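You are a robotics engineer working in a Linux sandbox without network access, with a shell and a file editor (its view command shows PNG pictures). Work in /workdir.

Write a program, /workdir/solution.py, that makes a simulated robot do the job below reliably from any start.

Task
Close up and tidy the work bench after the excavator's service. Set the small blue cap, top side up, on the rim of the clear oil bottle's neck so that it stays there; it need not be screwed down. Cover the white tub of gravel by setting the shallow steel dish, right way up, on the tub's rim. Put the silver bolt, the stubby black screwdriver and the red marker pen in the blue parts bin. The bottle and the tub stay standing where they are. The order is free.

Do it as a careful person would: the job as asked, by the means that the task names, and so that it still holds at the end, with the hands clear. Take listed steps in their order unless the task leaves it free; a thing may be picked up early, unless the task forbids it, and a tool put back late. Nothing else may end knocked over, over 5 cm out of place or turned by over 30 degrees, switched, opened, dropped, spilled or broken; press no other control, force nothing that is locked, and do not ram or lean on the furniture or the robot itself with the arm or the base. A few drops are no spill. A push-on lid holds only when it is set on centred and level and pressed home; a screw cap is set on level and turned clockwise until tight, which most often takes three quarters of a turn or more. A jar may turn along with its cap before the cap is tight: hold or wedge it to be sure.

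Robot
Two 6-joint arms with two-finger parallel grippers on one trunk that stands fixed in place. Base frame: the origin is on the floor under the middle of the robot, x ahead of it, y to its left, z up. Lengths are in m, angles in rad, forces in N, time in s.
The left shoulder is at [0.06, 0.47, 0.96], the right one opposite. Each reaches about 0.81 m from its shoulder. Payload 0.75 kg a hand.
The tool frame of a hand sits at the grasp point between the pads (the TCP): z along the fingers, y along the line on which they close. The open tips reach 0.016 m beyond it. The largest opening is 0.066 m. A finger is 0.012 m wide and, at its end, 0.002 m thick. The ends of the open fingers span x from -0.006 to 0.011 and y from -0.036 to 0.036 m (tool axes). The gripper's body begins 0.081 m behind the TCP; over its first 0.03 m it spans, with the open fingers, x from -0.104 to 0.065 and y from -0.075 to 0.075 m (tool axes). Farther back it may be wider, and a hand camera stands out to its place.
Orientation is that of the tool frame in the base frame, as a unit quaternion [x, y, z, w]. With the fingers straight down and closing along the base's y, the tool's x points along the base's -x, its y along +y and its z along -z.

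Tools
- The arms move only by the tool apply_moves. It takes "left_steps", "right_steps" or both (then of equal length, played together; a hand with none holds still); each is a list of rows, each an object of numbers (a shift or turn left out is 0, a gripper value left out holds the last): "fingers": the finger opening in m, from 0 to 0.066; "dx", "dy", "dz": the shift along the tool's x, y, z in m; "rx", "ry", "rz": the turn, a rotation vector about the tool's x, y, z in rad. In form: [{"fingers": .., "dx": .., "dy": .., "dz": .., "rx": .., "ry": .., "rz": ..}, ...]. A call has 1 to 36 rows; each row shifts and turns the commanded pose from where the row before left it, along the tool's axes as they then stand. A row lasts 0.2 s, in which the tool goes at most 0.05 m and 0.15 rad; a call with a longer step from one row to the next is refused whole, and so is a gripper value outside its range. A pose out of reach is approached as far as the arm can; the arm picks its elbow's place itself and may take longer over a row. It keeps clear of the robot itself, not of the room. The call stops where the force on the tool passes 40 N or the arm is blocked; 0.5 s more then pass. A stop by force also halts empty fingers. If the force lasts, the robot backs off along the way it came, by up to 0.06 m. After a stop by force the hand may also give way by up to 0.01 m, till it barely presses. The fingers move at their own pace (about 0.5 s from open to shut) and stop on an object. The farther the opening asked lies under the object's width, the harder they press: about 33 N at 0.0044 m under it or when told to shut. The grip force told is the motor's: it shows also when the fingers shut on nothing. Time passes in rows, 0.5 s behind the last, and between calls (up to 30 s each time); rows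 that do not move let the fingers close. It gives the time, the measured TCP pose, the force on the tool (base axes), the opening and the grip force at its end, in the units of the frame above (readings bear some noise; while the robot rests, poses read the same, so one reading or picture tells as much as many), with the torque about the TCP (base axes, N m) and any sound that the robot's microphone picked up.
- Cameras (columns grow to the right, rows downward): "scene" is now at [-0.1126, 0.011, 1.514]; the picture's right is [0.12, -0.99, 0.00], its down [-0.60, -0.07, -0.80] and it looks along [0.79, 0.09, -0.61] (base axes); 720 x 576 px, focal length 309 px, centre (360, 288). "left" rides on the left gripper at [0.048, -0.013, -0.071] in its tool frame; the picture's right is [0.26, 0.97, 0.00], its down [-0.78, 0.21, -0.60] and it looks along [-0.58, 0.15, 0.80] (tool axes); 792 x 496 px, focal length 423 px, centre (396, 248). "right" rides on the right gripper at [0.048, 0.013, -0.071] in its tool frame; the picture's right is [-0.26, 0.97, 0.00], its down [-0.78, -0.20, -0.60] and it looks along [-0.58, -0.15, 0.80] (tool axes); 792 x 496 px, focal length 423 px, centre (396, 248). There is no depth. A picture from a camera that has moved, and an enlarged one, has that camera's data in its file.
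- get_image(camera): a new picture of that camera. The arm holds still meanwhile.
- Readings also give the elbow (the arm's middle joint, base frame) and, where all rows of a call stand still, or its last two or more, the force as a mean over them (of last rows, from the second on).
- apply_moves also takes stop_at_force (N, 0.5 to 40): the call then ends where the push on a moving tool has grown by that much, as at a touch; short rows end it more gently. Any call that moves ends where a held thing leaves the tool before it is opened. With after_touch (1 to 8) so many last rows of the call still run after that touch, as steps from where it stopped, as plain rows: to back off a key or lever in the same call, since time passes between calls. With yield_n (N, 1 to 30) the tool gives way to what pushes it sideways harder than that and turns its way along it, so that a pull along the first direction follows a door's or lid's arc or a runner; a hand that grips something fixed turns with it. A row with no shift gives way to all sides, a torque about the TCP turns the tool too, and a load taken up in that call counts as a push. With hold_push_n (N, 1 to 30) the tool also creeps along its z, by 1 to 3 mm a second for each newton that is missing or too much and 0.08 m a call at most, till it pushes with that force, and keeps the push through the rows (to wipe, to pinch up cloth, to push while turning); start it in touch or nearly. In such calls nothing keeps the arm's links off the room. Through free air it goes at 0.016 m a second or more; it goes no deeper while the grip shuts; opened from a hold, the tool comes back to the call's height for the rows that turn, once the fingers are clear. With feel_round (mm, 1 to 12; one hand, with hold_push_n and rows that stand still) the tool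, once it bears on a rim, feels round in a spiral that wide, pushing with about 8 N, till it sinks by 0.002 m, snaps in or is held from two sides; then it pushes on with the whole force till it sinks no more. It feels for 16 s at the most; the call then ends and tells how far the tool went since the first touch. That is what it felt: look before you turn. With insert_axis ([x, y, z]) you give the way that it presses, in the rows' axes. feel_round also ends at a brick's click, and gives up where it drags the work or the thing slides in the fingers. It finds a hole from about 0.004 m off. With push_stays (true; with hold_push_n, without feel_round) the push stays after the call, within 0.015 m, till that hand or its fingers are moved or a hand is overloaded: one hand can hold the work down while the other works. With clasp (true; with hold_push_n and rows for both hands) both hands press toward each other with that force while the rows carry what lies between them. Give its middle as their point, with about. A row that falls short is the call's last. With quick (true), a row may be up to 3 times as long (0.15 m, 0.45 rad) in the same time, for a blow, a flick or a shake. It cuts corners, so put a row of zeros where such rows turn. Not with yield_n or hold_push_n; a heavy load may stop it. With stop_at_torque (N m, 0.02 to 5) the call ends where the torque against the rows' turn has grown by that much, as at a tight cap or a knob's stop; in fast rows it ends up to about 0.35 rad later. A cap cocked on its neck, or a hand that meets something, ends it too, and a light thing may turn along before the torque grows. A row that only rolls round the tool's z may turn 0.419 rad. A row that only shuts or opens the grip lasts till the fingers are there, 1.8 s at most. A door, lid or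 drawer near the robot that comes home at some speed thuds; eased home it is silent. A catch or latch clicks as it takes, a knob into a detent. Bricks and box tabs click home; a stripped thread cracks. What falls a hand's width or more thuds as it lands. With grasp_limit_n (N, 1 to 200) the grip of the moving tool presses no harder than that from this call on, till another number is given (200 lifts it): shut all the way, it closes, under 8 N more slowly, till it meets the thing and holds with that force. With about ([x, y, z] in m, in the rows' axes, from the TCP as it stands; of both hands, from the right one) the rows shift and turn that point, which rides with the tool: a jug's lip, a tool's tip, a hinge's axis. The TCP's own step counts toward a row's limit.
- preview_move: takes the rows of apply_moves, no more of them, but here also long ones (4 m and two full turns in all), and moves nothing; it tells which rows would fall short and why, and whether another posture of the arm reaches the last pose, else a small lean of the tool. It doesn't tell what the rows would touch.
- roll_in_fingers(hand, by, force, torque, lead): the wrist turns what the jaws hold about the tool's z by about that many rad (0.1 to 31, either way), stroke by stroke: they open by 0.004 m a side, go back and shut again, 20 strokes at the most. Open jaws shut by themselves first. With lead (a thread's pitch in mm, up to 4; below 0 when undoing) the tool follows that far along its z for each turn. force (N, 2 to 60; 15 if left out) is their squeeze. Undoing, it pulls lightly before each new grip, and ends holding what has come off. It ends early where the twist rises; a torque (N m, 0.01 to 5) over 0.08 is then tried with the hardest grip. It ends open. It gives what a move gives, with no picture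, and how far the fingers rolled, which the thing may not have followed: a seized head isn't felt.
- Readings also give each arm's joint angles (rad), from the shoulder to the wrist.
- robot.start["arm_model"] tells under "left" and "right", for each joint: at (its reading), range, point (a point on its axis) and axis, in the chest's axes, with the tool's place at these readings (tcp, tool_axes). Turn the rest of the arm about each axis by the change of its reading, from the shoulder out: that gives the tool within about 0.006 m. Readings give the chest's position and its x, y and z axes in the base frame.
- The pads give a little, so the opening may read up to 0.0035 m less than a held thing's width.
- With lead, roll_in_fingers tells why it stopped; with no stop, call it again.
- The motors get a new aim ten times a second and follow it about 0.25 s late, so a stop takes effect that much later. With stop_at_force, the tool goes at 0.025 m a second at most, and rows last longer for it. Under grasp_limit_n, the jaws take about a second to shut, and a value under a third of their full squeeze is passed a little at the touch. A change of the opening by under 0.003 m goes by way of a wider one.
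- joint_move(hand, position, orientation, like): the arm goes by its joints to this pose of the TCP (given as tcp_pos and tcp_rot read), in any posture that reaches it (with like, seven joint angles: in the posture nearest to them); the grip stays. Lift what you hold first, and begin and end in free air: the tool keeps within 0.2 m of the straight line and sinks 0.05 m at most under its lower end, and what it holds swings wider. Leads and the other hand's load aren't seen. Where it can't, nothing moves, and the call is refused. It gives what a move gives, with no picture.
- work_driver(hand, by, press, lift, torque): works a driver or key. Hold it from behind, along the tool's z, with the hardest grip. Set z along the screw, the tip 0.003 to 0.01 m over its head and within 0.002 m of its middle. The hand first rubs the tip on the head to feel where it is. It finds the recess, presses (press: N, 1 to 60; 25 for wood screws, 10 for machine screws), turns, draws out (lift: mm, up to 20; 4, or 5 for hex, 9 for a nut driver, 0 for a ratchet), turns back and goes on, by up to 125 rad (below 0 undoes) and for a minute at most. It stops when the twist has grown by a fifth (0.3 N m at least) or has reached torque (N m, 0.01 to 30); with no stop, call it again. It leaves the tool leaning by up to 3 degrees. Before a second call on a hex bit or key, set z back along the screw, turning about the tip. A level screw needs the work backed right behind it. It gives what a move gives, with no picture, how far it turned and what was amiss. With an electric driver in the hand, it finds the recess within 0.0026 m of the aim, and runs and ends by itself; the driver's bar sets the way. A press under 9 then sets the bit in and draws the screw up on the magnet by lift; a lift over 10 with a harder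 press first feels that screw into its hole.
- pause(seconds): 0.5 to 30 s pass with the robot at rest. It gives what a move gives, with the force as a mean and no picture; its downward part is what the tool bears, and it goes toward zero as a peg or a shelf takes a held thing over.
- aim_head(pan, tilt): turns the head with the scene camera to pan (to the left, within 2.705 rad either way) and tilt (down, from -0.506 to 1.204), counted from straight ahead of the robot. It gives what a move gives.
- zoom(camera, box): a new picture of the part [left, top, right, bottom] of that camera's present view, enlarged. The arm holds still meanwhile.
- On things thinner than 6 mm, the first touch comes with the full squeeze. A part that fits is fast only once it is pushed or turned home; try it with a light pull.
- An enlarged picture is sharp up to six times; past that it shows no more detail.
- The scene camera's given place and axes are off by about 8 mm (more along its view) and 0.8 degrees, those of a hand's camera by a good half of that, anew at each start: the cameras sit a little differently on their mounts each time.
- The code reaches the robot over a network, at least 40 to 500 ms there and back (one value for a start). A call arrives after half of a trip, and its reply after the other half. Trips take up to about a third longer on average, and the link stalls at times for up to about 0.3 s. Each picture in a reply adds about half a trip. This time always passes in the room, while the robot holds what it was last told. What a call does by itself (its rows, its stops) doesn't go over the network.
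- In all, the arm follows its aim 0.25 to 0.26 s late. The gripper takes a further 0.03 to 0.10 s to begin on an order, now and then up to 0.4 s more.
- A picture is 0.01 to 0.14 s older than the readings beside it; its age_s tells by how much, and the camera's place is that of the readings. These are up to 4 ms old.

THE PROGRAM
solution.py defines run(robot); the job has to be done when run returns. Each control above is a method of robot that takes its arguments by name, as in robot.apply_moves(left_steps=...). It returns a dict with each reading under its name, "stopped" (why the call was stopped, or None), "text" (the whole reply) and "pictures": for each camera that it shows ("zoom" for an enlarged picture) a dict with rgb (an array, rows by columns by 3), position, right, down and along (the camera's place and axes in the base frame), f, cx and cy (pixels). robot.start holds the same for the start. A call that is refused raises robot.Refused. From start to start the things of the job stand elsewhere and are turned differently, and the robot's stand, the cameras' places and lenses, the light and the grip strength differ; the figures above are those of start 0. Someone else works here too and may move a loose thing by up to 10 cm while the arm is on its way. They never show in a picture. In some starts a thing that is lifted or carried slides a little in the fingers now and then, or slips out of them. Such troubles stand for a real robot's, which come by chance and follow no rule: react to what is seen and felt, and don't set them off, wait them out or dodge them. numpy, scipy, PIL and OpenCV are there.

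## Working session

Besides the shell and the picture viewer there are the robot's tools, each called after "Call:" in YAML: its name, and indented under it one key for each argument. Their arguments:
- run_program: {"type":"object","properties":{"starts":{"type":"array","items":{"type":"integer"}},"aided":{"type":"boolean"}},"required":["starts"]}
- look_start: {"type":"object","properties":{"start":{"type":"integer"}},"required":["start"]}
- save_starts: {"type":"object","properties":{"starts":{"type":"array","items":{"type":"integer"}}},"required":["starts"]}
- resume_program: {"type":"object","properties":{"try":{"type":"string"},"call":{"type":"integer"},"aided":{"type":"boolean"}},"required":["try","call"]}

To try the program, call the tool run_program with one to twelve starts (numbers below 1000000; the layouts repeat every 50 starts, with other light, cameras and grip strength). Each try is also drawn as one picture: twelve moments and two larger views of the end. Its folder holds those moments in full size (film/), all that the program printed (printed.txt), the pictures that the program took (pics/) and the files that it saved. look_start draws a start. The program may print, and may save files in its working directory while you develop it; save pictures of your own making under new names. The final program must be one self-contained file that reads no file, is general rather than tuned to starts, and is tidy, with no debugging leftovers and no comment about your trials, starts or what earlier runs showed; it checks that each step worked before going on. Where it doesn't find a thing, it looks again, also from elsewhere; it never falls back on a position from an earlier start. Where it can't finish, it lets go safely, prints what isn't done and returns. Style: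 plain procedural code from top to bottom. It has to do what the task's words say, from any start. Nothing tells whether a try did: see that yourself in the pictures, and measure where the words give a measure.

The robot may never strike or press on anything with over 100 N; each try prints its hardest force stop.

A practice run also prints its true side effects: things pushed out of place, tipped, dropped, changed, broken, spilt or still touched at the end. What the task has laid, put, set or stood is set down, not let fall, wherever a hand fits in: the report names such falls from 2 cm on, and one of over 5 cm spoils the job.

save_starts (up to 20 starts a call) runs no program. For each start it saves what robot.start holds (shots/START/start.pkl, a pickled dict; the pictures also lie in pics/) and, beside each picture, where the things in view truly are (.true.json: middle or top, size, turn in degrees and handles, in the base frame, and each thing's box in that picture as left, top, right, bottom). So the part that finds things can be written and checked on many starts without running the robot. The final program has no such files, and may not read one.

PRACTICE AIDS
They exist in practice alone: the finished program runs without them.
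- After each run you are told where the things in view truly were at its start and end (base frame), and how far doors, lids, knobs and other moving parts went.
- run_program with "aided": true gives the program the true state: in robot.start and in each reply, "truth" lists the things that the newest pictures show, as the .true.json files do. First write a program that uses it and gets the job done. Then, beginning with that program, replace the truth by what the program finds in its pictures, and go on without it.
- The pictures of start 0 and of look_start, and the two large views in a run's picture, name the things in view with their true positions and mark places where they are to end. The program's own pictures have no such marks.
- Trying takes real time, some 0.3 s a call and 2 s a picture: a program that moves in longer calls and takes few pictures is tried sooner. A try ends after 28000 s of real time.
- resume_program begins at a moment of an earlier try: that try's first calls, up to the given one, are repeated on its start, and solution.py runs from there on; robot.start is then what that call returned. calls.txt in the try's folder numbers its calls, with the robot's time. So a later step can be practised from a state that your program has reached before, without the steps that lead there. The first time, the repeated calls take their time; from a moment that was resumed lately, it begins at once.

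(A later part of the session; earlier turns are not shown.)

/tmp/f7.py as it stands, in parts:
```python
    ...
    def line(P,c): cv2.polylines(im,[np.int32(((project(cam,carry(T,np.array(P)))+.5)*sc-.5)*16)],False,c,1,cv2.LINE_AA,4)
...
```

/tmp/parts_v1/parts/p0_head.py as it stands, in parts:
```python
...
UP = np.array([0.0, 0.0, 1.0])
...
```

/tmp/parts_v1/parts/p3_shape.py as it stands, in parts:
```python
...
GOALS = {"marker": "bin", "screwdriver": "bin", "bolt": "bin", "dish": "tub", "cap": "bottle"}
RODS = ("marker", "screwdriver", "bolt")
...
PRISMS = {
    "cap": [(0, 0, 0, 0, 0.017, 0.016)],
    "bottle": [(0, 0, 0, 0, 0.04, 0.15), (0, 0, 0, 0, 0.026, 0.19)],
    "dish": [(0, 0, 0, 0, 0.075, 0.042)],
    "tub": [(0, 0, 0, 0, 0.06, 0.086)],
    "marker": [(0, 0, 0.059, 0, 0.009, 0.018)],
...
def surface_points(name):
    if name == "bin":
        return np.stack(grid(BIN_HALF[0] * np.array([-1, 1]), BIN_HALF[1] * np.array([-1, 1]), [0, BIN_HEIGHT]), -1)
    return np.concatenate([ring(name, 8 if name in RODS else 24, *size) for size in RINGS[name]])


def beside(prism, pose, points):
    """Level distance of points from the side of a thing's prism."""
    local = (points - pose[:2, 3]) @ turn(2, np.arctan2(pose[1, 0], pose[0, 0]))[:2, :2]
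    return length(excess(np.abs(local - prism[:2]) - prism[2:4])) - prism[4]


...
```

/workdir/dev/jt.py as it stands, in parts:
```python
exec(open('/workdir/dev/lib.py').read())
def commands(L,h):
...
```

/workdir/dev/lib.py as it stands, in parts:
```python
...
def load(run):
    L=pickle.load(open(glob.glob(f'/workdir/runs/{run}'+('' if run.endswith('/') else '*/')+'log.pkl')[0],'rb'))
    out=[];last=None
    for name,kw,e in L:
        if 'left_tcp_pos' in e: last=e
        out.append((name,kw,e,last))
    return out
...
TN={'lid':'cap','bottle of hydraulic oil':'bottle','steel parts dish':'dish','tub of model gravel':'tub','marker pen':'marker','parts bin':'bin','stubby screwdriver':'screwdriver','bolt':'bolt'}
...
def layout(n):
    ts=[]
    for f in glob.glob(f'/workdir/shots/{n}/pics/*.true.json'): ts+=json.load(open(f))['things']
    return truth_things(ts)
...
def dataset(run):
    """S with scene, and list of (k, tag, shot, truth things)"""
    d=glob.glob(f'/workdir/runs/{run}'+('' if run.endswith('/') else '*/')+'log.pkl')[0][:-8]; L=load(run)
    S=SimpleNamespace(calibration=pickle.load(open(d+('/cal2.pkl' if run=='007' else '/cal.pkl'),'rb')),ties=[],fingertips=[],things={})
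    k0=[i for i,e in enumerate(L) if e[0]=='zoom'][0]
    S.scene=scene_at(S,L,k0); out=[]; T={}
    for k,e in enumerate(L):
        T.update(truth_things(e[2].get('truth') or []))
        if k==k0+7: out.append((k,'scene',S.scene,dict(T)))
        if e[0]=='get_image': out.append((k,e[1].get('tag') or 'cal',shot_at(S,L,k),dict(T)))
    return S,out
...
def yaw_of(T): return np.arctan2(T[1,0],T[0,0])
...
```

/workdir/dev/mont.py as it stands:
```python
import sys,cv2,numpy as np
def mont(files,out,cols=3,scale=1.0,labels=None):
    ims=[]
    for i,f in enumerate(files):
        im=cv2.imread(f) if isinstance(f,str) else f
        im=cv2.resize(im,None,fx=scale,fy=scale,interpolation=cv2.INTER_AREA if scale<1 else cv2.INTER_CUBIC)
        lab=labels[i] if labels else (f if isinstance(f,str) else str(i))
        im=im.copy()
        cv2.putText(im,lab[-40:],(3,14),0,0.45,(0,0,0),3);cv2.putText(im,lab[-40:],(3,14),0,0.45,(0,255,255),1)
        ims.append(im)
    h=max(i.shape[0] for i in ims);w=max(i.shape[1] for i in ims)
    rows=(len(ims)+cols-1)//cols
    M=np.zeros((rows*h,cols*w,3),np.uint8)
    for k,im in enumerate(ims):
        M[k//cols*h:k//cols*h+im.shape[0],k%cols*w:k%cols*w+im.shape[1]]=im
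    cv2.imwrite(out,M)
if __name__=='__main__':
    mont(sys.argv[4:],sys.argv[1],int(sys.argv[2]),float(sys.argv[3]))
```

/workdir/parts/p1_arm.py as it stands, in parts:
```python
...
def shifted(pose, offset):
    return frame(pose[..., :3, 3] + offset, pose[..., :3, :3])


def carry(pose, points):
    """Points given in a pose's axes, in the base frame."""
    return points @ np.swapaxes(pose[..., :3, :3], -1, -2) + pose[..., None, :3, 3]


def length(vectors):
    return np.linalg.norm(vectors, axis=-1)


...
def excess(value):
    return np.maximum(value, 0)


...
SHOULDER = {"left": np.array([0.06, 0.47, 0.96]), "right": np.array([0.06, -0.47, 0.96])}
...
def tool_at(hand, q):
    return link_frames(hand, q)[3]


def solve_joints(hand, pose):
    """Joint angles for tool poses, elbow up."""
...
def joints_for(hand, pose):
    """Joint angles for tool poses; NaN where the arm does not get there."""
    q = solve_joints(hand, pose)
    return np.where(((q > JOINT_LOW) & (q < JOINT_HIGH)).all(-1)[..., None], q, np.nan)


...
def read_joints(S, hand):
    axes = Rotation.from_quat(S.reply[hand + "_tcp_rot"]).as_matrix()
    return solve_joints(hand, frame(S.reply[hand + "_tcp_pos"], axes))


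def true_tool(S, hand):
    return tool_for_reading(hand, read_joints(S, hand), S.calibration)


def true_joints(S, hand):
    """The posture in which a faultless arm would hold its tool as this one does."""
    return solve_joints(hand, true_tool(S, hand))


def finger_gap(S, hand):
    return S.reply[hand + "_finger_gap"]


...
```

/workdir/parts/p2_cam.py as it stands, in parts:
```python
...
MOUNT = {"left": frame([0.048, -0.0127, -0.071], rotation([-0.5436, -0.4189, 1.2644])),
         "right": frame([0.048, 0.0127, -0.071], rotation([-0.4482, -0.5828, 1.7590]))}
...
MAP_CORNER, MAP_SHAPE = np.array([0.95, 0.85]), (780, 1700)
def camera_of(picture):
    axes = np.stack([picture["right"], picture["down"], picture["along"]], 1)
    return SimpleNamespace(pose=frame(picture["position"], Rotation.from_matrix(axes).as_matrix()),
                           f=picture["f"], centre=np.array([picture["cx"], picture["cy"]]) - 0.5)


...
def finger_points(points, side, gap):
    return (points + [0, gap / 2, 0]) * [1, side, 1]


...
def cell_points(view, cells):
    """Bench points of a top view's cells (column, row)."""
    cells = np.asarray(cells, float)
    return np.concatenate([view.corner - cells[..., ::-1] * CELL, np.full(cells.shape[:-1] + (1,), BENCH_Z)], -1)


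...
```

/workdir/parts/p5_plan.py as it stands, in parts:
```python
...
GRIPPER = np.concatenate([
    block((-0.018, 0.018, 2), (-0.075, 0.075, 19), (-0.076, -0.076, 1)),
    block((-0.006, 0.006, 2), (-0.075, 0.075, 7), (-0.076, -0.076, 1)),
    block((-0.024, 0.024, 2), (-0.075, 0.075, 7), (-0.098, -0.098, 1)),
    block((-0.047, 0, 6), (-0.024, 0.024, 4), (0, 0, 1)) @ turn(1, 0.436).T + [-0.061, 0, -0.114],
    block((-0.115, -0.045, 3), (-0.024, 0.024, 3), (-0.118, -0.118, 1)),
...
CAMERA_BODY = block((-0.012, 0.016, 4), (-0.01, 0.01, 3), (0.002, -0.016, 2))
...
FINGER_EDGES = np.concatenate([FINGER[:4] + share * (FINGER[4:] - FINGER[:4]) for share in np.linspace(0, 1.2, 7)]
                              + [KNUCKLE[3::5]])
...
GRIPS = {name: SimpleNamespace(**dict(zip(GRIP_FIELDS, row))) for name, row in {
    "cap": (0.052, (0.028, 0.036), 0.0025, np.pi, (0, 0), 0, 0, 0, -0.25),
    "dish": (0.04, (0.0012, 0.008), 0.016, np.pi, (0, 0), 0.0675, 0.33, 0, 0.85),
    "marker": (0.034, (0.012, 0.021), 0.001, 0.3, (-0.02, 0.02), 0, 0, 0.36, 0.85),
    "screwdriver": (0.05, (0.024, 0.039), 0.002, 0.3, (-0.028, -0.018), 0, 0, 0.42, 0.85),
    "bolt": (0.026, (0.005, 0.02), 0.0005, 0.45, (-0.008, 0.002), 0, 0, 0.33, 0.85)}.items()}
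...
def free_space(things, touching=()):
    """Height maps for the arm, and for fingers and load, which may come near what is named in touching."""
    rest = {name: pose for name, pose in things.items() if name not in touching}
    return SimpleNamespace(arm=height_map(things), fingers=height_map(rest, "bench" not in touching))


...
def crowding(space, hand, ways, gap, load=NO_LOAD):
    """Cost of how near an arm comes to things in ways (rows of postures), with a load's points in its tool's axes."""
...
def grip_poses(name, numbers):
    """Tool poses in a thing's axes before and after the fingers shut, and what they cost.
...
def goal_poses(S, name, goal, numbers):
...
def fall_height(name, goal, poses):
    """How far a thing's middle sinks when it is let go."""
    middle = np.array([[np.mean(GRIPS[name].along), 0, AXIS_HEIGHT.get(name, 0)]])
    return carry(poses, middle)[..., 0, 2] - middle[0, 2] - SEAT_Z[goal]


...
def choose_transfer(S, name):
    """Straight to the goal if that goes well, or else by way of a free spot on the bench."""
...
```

View /workdir/view/m.png

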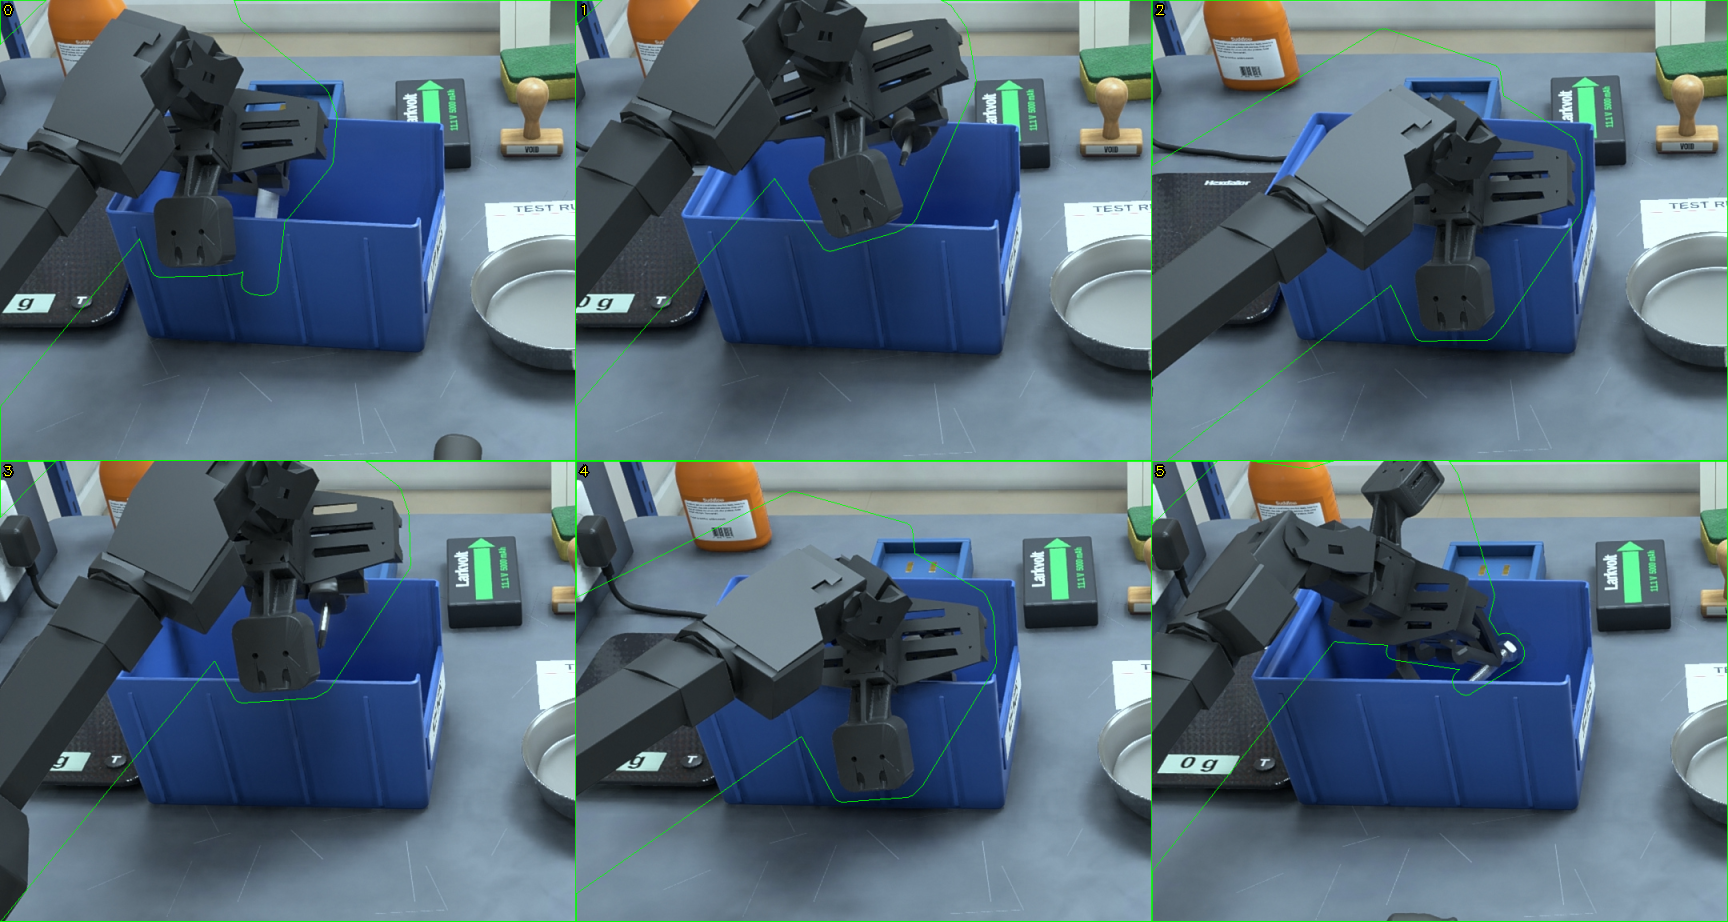

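```bash
cd /workdir && cat > dev/rim.py <<'E'
exec(open('/workdir/dev/lib.py').read())
run=sys.argv[1]; h=sys.argv[2]; L=load(run); ks=[int(k) for k in sys.argv[3].split(',')]
body=np.r_[GRIPPER,CAMERA_BODY+MOUNT[h][:3,3]]; rows=[[],[]]
sts=pickle.load(open(glob.glob(f'/workdir/runs/{run}states.pkl')[0],'rb'))
for i,k in enumerate(ks):
    st=pickle.loads(sts[max(j for j in sts if j<=k)])
    S=SimpleNamespace(reply=L[k][3],calibration=st['calibration']); T=true_tool(S,h); B=st['things']['bin']
    t=np.linspace(-1,1,200)[:,None]
    rim=np.r_[t*[.1175,0,0]+[0,.073,.125],t*[.1175,0,0]+[0,-.073,.125],t*[0,.075,0]+[-.112,0,.125]]
    p=carry(np.linalg.inv(T)@B,rim); f=np.concatenate([finger_points(FINGER_EDGES,s,finger_gap(S,h)) for s in(-1,1)])
    m=(np.abs(p[:,1])<0.085)&(np.abs(p[:,0])<0.12)
    for u in (0,1):
        im=np.full((300,300,3),255,'u1'); px=lambda q:(int(150+q[u]*1250),int(260+q[2]*1250))
        for g in np.arange(-.2,.2,.02): cv2.line(im,px([g,g,-1]),px([g,g,1]),(230,)*3); cv2.line(im,px([-1,-1,g]),px([1,1,g]),(230,)*3)
        for q in body: cv2.circle(im,px(q),1,(0,0,0),-1)
        for q in f: cv2.circle(im,px(q),1,(0,160,0),-1)
        for q in p[m]: cv2.circle(im,px(q),1,cv2.applyColorMap(np.uint8([[np.clip(128+q[1-u]*1600,0,255)]]),cv2.COLORMAP_JET)[0,0].tolist(),-1)
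        cv2.putText(im,str(k),(5,15),0,.5,0); rows[u].append(im)
    print(k,crowding(free_space({'bin':B},('bench',)),h,true_joints(S,h)[None,None],finger_gap(S,h)))
cv2.imwrite('/workdir/view/m.png',np.vstack([np.hstack(r) for r in rows]))
E
python3 dev/rim.py 012_start2/ left 79,141,158,251,253,652
```

```text
79 [8.]
141 [42.3519]
158 [51.2872]
251 [11.9113]
253 [51.3911]
652 [3.]
```

View /workdir/view/m.png

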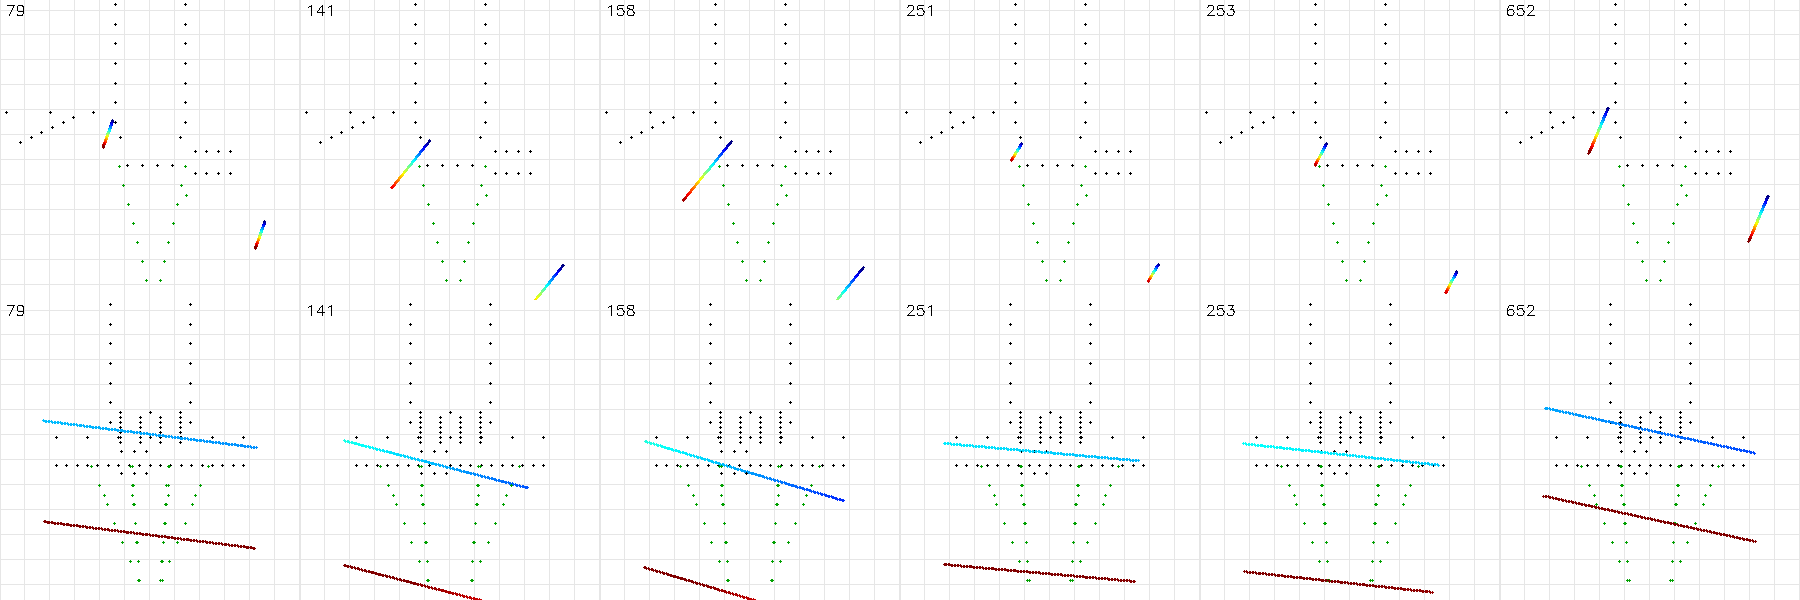

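```bash
cd /workdir && cat > /tmp/a.py <<'E'
exec(open('/workdir/dev/lib.py').read())
run='012_start2/'; L=load(run); h='left'
sts=pickle.load(open(glob.glob(f'/workdir/runs/{run}states.pkl')[0],'rb')); st=pickle.loads(sts[122]); S=SimpleNamespace(**st)
num=np.array([0.38,-0.16,0.55,-0.51,-0.03]); hold=grip_poses('screwdriver',num[None])[1][0]
T=goal_poses(S,'screwdriver','bin',np.array([[0.068,-0.016,-1.502,0.338,0.132,0.008]]))[0]@hold
sp=free_space({'bin':S.things['bin']},('bench',))
for z in (0,.01,.02,.04,.06,.08,.1,.135):
    q=solve_joints(h,shifted(T,z*UP)); print(z,q.round(3),tool_at(h,q)[:3,3].round(3),crowding(sp,h,q[None,None],0.034))
for k in (138,139,140,141):
    S.reply=L[k][3]; q=true_joints(S,h); print(k,q.round(3),read_joints(S,h).round(3),tool_at(h,q)[:3,3].round(3),crowding(sp,h,q[None,None],0.034))
print(S.calibration[6:24])
E
python3 /tmp/a.py
```

```text
0 [-0.545  0.825  0.893  0.136  0.68   2.454] [0.662 0.125 0.929] [96.8668]
0.01 [-0.545  0.819  0.872  0.132  0.708  2.46 ] [0.662 0.125 0.939] [86.8668]
0.02 [-0.545  0.813  0.849  0.127  0.736  2.466] [0.662 0.125 0.949] [76.8668]
0.04 [-0.545  0.806  0.795  0.12   0.796  2.477] [0.662 0.125 0.969] [56.8669]
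0.06 [-0.545  0.806  0.728  0.113  0.863  2.487] [0.662 0.125 0.989] [8.]
0.08 [-0.545  0.817  0.642  0.106  0.938  2.498] [0.662 0.125 1.009] [3.7586]
0.1 [-0.545  0.844  0.523  0.1    1.03   2.509] [0.662 0.125 1.029] [0.5]
0.135 [-0.545  0.952  0.197  0.09   1.246  2.532] [0.657 0.128 1.062] [0.]
138 [-1.05   0.217  0.815  0.603  1.447  2.006] [-1.02   0.233  0.783  0.541  1.457  2.039] [0.399 0.105 1.266] [0.]
139 [-0.546  0.814  0.66   0.107  0.922  2.485] [-0.523  0.852  0.58   0.043  0.965  2.513] [0.661 0.124 1.006] [8.]
140 [-0.549  0.763  0.807  0.126  0.779  2.493] [-0.526  0.791  0.748  0.06   0.811  2.523] [0.66  0.123 0.996] [8.]
141 [-0.552  0.759  0.819  0.138  0.77   2.499] [-0.529  0.786  0.761  0.072  0.802  2.53 ] [0.66  0.123 0.996] [42.3361]
[-0.0163 -0.005   0.0017  0.0529 -0.0051 -0.0158 -0.002  -0.0002  0.0051 -0.0028  0.0054  0.0014 -0.0059 -0.0004 -0.0013  0.0049  0.0034 -0.0001]
```

```bash
cd /workdir && ls shots | tr '\n' ' '; cat > dev/plan_all.py <<'E'
exec(open('/workdir/dev/lib.py').read())
import time
def clearance(S,plan,T,gap):
    """smallest distance of gripper points from the bin's walls"""
    pts=np.r_[GRIPPER,CAMERA_BODY+MOUNT[plan.hand][:3,3],np.concatenate([finger_points(FINGER_EDGES,s,gap) for s in(-1,1)]),carry(np.linalg.inv(plan.hold),surface_points(plan.name))]
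    p=carry(T,pts); B=S.things['bin']
    return min(np.hypot(excess(beside(pr,B,p[:,:2])),excess(p[:,2]-B[2,3]-pr[5])).min() for pr in PRISMS['bin'])
names=sys.argv[2].split(',') if len(sys.argv)>2 else list(GOALS)
for n in eval(sys.argv[1]):
    things=layout(n)
    if len(things)<8: print(n,'missing',set(TN.values())-set(things)); 
    S=SimpleNamespace(things=things,detours=dict.fromkeys(GOALS,0),sources=dict(things))
    cam=camera_of(pickle.load(open(f'/workdir/shots/{n}/start.pkl','rb'))['pictures']['scene'])
    X=cell_points(SimpleNamespace(corner=MAP_CORNER),np.stack(np.meshgrid(np.arange(MAP_SHAPE[1]),np.arange(MAP_SHAPE[0])),-1))
    bench=(X[...,0]>min(T[0,3] for T in things.values())-0.03)&(np.abs(X[...,1])<0.6)
    S.map=SimpleNamespace(camera=cam,bare=bench,bench=bench)
    B=things['bin']; out='%2d bin %.2f %.2f %4d r %.2f|'%(n,B[0,3],B[1,3],np.degrees(yaw_of(B)),length(B[:2,3]-SHOULDER['left'][:2]))
    for name in names:
        if name not in things or GOALS[name] not in things: continue
        p=choose_transfer(S,name); first=p
        if p.goal=='bench' and p.cost<1e3:
            S.things[name]=p.target; S.detours[name]+=1; p=choose_transfer(S,name)
        q0=joints_for(first.hand,S.sources[name]@first.grip); q1=joints_for(p.hand,p.target@p.hold)
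        out+=' %s%s %s%4.1f e%.2f/%.2f'%(name[:2],'*' if first is not p else ' ',p.hand[0],min(p.cost,99),q0[2],q1[2])
        if name in RODS: out+=' f%2.0f c%2.0f|'%(1000*fall_height(name,'bin',p.target),1000*clearance(S,p,p.target@p.hold,GRIPS[name].opening))
        S.things[name]=p.target
    print(out,flush=True)
E
export OMP_NUM_THREADS=1; (python3 dev/plan_all.py "range(0,20)" > /tmp/pa0.txt &  python3 dev/plan_all.py "range(20,40)" > /tmp/pa1.txt; wait); cat /tmp/pa0.txt /tmp/pa1.txt
```

```text
0 1 10 11 12 13 14 15 16 17 18 19 2 20 21 22 23 24 25 26 27 28 29 3 30 31 32 33 34 35 36 37 38 39 4 5 6 7 8 9  0 bin 0.46 0.25    1 r 0.45| ma  l 4.3 e2.09/1.11 f 8 c11| sc  l 6.2 e0.81/1.37 f12 c12| bo  l 4.7 e1.17/1.36 f15 c15| di  l 1.0 e0.79/1.03 ca  r 0.2 e1.54/1.38
 1 bin 0.43 0.24  -13 r 0.44| ma  l 3.2 e2.24/1.62 f 5 c 7| sc  l 1.6 e1.10/1.46 f10 c17| bo  l 4.1 e0.70/1.54 f14 c18| di  r 0.6 e0.78/1.91 ca  r 0.5 e2.02/0.94
 2 bin 0.67 0.18  -95 r 0.68| ma  l26.6 e1.71/0.74 f34 c 3| sc  l11.1 e1.33/0.84 f13 c 4| bo  l15.8 e0.81/0.79 f20 c 5| di  r 0.7 e0.80/1.71 ca  r 0.1 e1.62/1.62
 3 bin 0.39 0.25    4 r 0.40| ma  l 3.1 e1.91/1.57 f 8 c11| sc  l 0.8 e1.00/1.65 f 5 c19| bo  l 2.3 e1.00/1.63 f 9 c13| di  r 0.6 e0.79/1.45 ca  r 0.2 e2.02/0.96
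 4 bin 0.44 0.30 -175 r 0.41| ma  l 3.1 e1.89/1.78 f 2 c 7| sc  l 1.6 e1.45/1.77 f13 c17| bo  l 1.6 e1.06/1.79 f 3 c13| di  l 1.1 e1.47/0.84 ca  r 0.1 e1.78/1.48
 5 bin 0.58 0.23 -177 r 0.57| ma  l 2.7 e2.05/1.00 f13 c10| sc  l 5.1 e1.33/0.85 f 8 c12| bo  l 2.6 e0.76/0.94 f 5 c11| di  r 1.2 e0.78/1.48 ca  r 0.2 e1.48/1.60
 6 bin 0.43 0.36  105 r 0.38| ma  l 3.4 e2.17/1.98 f12 c13| sc  l 1.0 e0.83/1.88 f 7 c20| bo  l 3.7 e1.29/1.89 f10 c 6| di  l 1.3 e1.38/0.83 ca  r 0.1 e1.83/1.28
 7 bin 0.43 0.29 -178 r 0.42| ma  l 2.6 e1.81/1.74 f13 c11| sc  l 1.2 e1.30/1.73 f 8 c17| bo  l 2.9 e0.85/1.81 f10 c11| di  r 0.6 e0.82/1.36 ca  r 0.1 e2.02/1.47
 8 bin 0.56 0.40  -18 r 0.51| ma  l 3.6 e2.23/1.29 f 4 c 7| sc  l 1.0 e2.05/1.20 f 6 c20| bo  l 2.7 e1.29/1.15 f11 c12| di  l 0.3 e1.23/0.90 ca  r 0.4 e1.79/0.94
 9 bin 0.49 0.15    1 r 0.54| ma  l 3.3 e2.09/0.99 f 3 c 6| sc  l 2.1 e1.34/1.09 f 5 c11| bo  l11.5 e0.64/0.89 f12 c 8| di  r 0.3 e0.89/1.94 ca  r 0.2 e1.80/1.16
10 bin 0.54 0.30   -1 r 0.51| ma  l 3.2 e2.28/1.27 f 3 c 7| sc  l 2.0 e1.32/1.07 f 6 c11| bo  l 1.2 e0.95/0.95 f 9 c19| di  r 1.6 e0.85/1.53 ca  r 0.1 e2.02/1.58
11 bin 0.57 0.22 -163 r 0.57| ma  l 4.0 e1.90/0.82 f12 c 7| sc  l 1.9 e0.93/0.88 f 4 c11| bo  l 2.1 e0.80/0.86 f 6 c11| di  r 1.2 e0.78/1.43 ca  r 0.1 e1.63/1.37
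12 bin 0.51 0.23  171 r 0.51| ma  l 3.1 e2.03/1.22 f 2 c 7| sc  l 1.8 e1.43/1.26 f 4 c11| bo  l 2.8 e0.87/1.44 f 9 c12| di  r 0.8 e0.80/1.86 ca  r 1.0 e1.71/1.71
13 bin 0.53 0.23 -177 r 0.52| ma  l 5.6 e1.35/1.36 f12 c10| sc  l 2.5 e1.44/1.22 f 8 c11| bo  l 3.4 e1.24/1.30 f 8 c 8| di  l 0.5 e0.85/0.87 ca  r 0.5 e2.01/0.94
14 bin 0.54 0.35 -169 r 0.49| ma  l 4.5 e1.86/1.43 f 5 c 7| sc  l 1.5 e1.31/1.39 f11 c18| bo  l 2.7 e1.13/1.54 f10 c11| di  l 0.9 e1.33/0.85 ca  r 0.2 e1.55/0.95
15 bin 0.54 0.22   89 r 0.54| ma  l 3.2 e1.23/0.95 f15 c11| sc  l 3.5 e1.18/0.81 f12 c13| bo  l 5.3 e0.76/1.15 f15 c18| di  r 1.3 e0.79/1.75 ca  r 0.1 e1.37/1.44
16 bin 0.56 0.30  179 r 0.52| ma  l 3.3 e1.59/1.36 f 6 c 7| sc  l 1.8 e1.44/1.10 f 5 c11| bo  l 1.8 e0.98/1.15 f 4 c11| di* r 0.5 e1.05/1.21 ca  r 0.1 e1.56/1.01
17 bin 0.63 0.24 -166 r 0.61| ma  l 2.8 e1.78/0.91 f 9 c11| sc  l 1.2 e1.31/0.82 f 7 c17| bo  l 6.1 e0.71/1.20 f14 c 7| di  r 1.3 e0.79/1.61 ca  r 0.4 e1.79/0.95
18 bin 0.46 0.39  167 r 0.41| ma  l 3.5 e2.02/1.88 f 8 c10| sc  l 0.9 e1.87/1.83 f 3 c17| bo  l 3.0 e1.41/1.91 f 6 c13| di  l 0.8 e1.35/0.91 ca  r 0.1 e1.91/1.07
19 bin 0.53 0.28 -168 r 0.51| ma  l 3.1 e1.45/1.29 f 3 c 7| sc  l 2.7 e1.67/1.25 f 4 c13| bo  l27.7 e0.98/1.25 f32 c 7| di  l 1.4 e0.78/1.30 ca  r 0.5 e1.83/0.94
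20 bin 0.46 0.28  -14 r 0.45| ma  l 3.2 e1.89/1.48 f 2 c 7| sc  l 1.6 e1.05/1.41 f 7 c17| bo  l 1.6 e0.83/1.38 f13 c19| di  r 2.5 e0.77/1.90 ca  r 0.1 e2.02/1.51
21 bin 0.57 0.25   10 r 0.56| ma  l 3.3 e1.82/0.86 f 3 c 7| sc  l 4.6 e2.00/0.84 f 8 c13| bo  l 3.2 e0.77/1.05 f 3 c11| di  l 1.6 e1.04/0.82 ca  r 0.7 e1.53/1.18
22 bin 0.54 0.28  176 r 0.51| ma  l 3.3 e2.13/1.47 f 3 c 8| sc  l 2.5 e1.29/1.25 f12 c13| bo  l 1.1 e0.86/1.34 f10 c18| di  r 0.6 e0.81/1.85 ca  r 1.2 e1.94/0.91
23 bin 0.58 0.34   -8 r 0.54| ma  l 3.2 e1.48/0.87 f 5 c 7| sc  l 1.4 e1.34/0.92 f 8 c17| bo  l 2.3 e1.46/0.88 f 9 c11| di  l 1.8 e1.26/0.81 ca  r 0.5 e1.76/0.94
24 bin 0.51 0.21 -180 r 0.52| ma  l 3.0 e2.05/1.42 f11 c11| sc  l 3.5 e2.03/1.23 f 6 c17| bo  l 2.6 e1.33/1.50 f12 c11| di  r 0.5 e0.80/1.80 ca  r 0.4 e1.98/0.95
25 bin 0.53 0.29  174 r 0.50| ma  l 3.3 e1.96/1.35 f 6 c 7| sc  l 2.7 e0.79/1.28 f12 c17| bo  l 1.7 e0.83/1.50 f 6 c13| di* r 3.3 e0.80/0.99 ca  r 0.1 e1.60/1.19
26 bin 0.36 0.12  -50 r 0.46| ma  l 3.5 e1.72/0.94 f 8 c 9| sc  l 2.0 e0.80/1.35 f 9 c18| bo  l 3.4 e0.75/1.43 f 5 c11| di  r 0.3 e1.31/2.20 ca  r 0.2 e1.96/1.72
27 bin 0.48 0.27   26 r 0.46| ma  l 5.0 e1.71/1.59 f 6 c 7| sc  l 8.9 e0.76/1.41 f10 c11| bo  l 2.6 e0.84/1.38 f11 c14| di  r 2.6 e0.64/1.39 ca  r 0.2 e1.55/1.18
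28 bin 0.63 0.27   -6 r 0.60| ma  l 3.4 e1.04/0.87 f 5 c 7| sc  l 5.2 e0.78/0.75 f15 c17| bo  l 7.3 e0.67/1.13 f15 c 7| di* r 0.5 e0.82/1.02 ca  r 0.2 e1.37/0.96
29 bin 0.60 0.26  170 r 0.58| ma  l 3.2 e1.95/1.04 f12 c10| sc  l 1.8 e1.57/0.92 f 6 c11| bo  l 3.8 e0.99/0.76 f15 c10| di  r 2.6 e0.65/1.55 ca  r 0.6 e1.36/1.66
30 bin 0.59 0.33    0 r 0.55| ma  l 3.8 e1.72/1.04 f 6 c 7| sc  l 2.7 e1.59/0.88 f 7 c13| bo  l 3.0 e1.54/0.83 f 9 c12| di* r 0.3 e0.86/1.06 ca  r 0.9 e1.28/1.50
31 bin 0.43 0.36   10 r 0.39| ma  l 3.2 e2.24/1.89 f 4 c 7| sc  l 1.7 e1.44/1.73 f 4 c12| bo  l 1.7 e0.98/1.66 f 3 c12| di  l 1.1 e1.52/0.84 ca  r 0.2 e1.76/1.39
32 bin 0.52 0.30  -21 r 0.49| ma  l 3.9 e1.73/1.11 f 7 c10| sc  l 0.8 e1.10/1.12 f 2 c19| bo  l 7.3 e0.64/1.08 f 5 c13| di* r 0.3 e0.73/1.11 ca  r 0.3 e1.00/1.29
33 bin 0.62 0.25    1 r 0.60| ma  l 3.9 e1.61/0.76 f 6 c 7| sc  l 4.2 e0.83/0.78 f11 c11| bo  l11.4 e0.70/1.06 f13 c 8| di  l 3.7 e1.09/0.74 ca  r 0.2 e1.60/0.96
34 bin 0.54 0.32    5 r 0.50| ma  l 3.5 e1.89/1.14 f 6 c 7| sc  l 1.2 e1.46/1.19 f 4 c18| bo  l 4.3 e1.40/1.13 f 9 c11| di  l 0.6 e0.80/1.25 ca  r 0.1 e1.78/1.49
35 bin 0.42 0.25    1 r 0.42| ma  l 3.6 e1.55/1.72 f 7 c 6| sc  l 1.5 e1.19/1.65 f10 c19| bo  l 2.7 e0.85/1.48 f12 c11| di  r 0.5 e0.80/1.42 ca  r 0.3 e1.93/0.95
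36 bin 0.64 0.32   -1 r 0.60| ma  l 3.0 e1.55/0.87 f11 c11| sc  l 4.1 e1.30/0.86 f11 c 9| bo  l 9.9 e0.93/0.78 f15 c 5| di  l 1.7 e0.79/0.88 ca  r 0.2 e1.42/0.96
37 bin 0.52 0.21    6 r 0.52| ma  l 7.6 e1.64/1.02 f11 c 7| sc  l 7.7 e0.74/1.17 f 4 c18| bo  l 3.6 e0.82/0.97 f12 c11| di  r 0.6 e0.80/2.01 ca  r 2.8 e1.01/1.86
38 bin 0.67 0.33   22 r 0.63| ma  l 4.7 e1.56/0.78 f12 c 6| sc  l 4.3 e1.58/0.83 f11 c 7| bo  l 7.6 e0.77/0.84 f16 c 7| di  l 1.7 e1.04/0.81 ca  r 2.0 e1.75/0.82
39 bin 0.47 0.28   -9 r 0.45| ma  l 3.5 e1.73/1.23 f 3 c 7| sc  l 2.0 e1.35/1.53 f 4 c13| bo  l 3.7 e0.87/1.58 f 7 c11| di  l 0.7 e0.85/0.86 ca  r 0.3 e1.33/1.51
```

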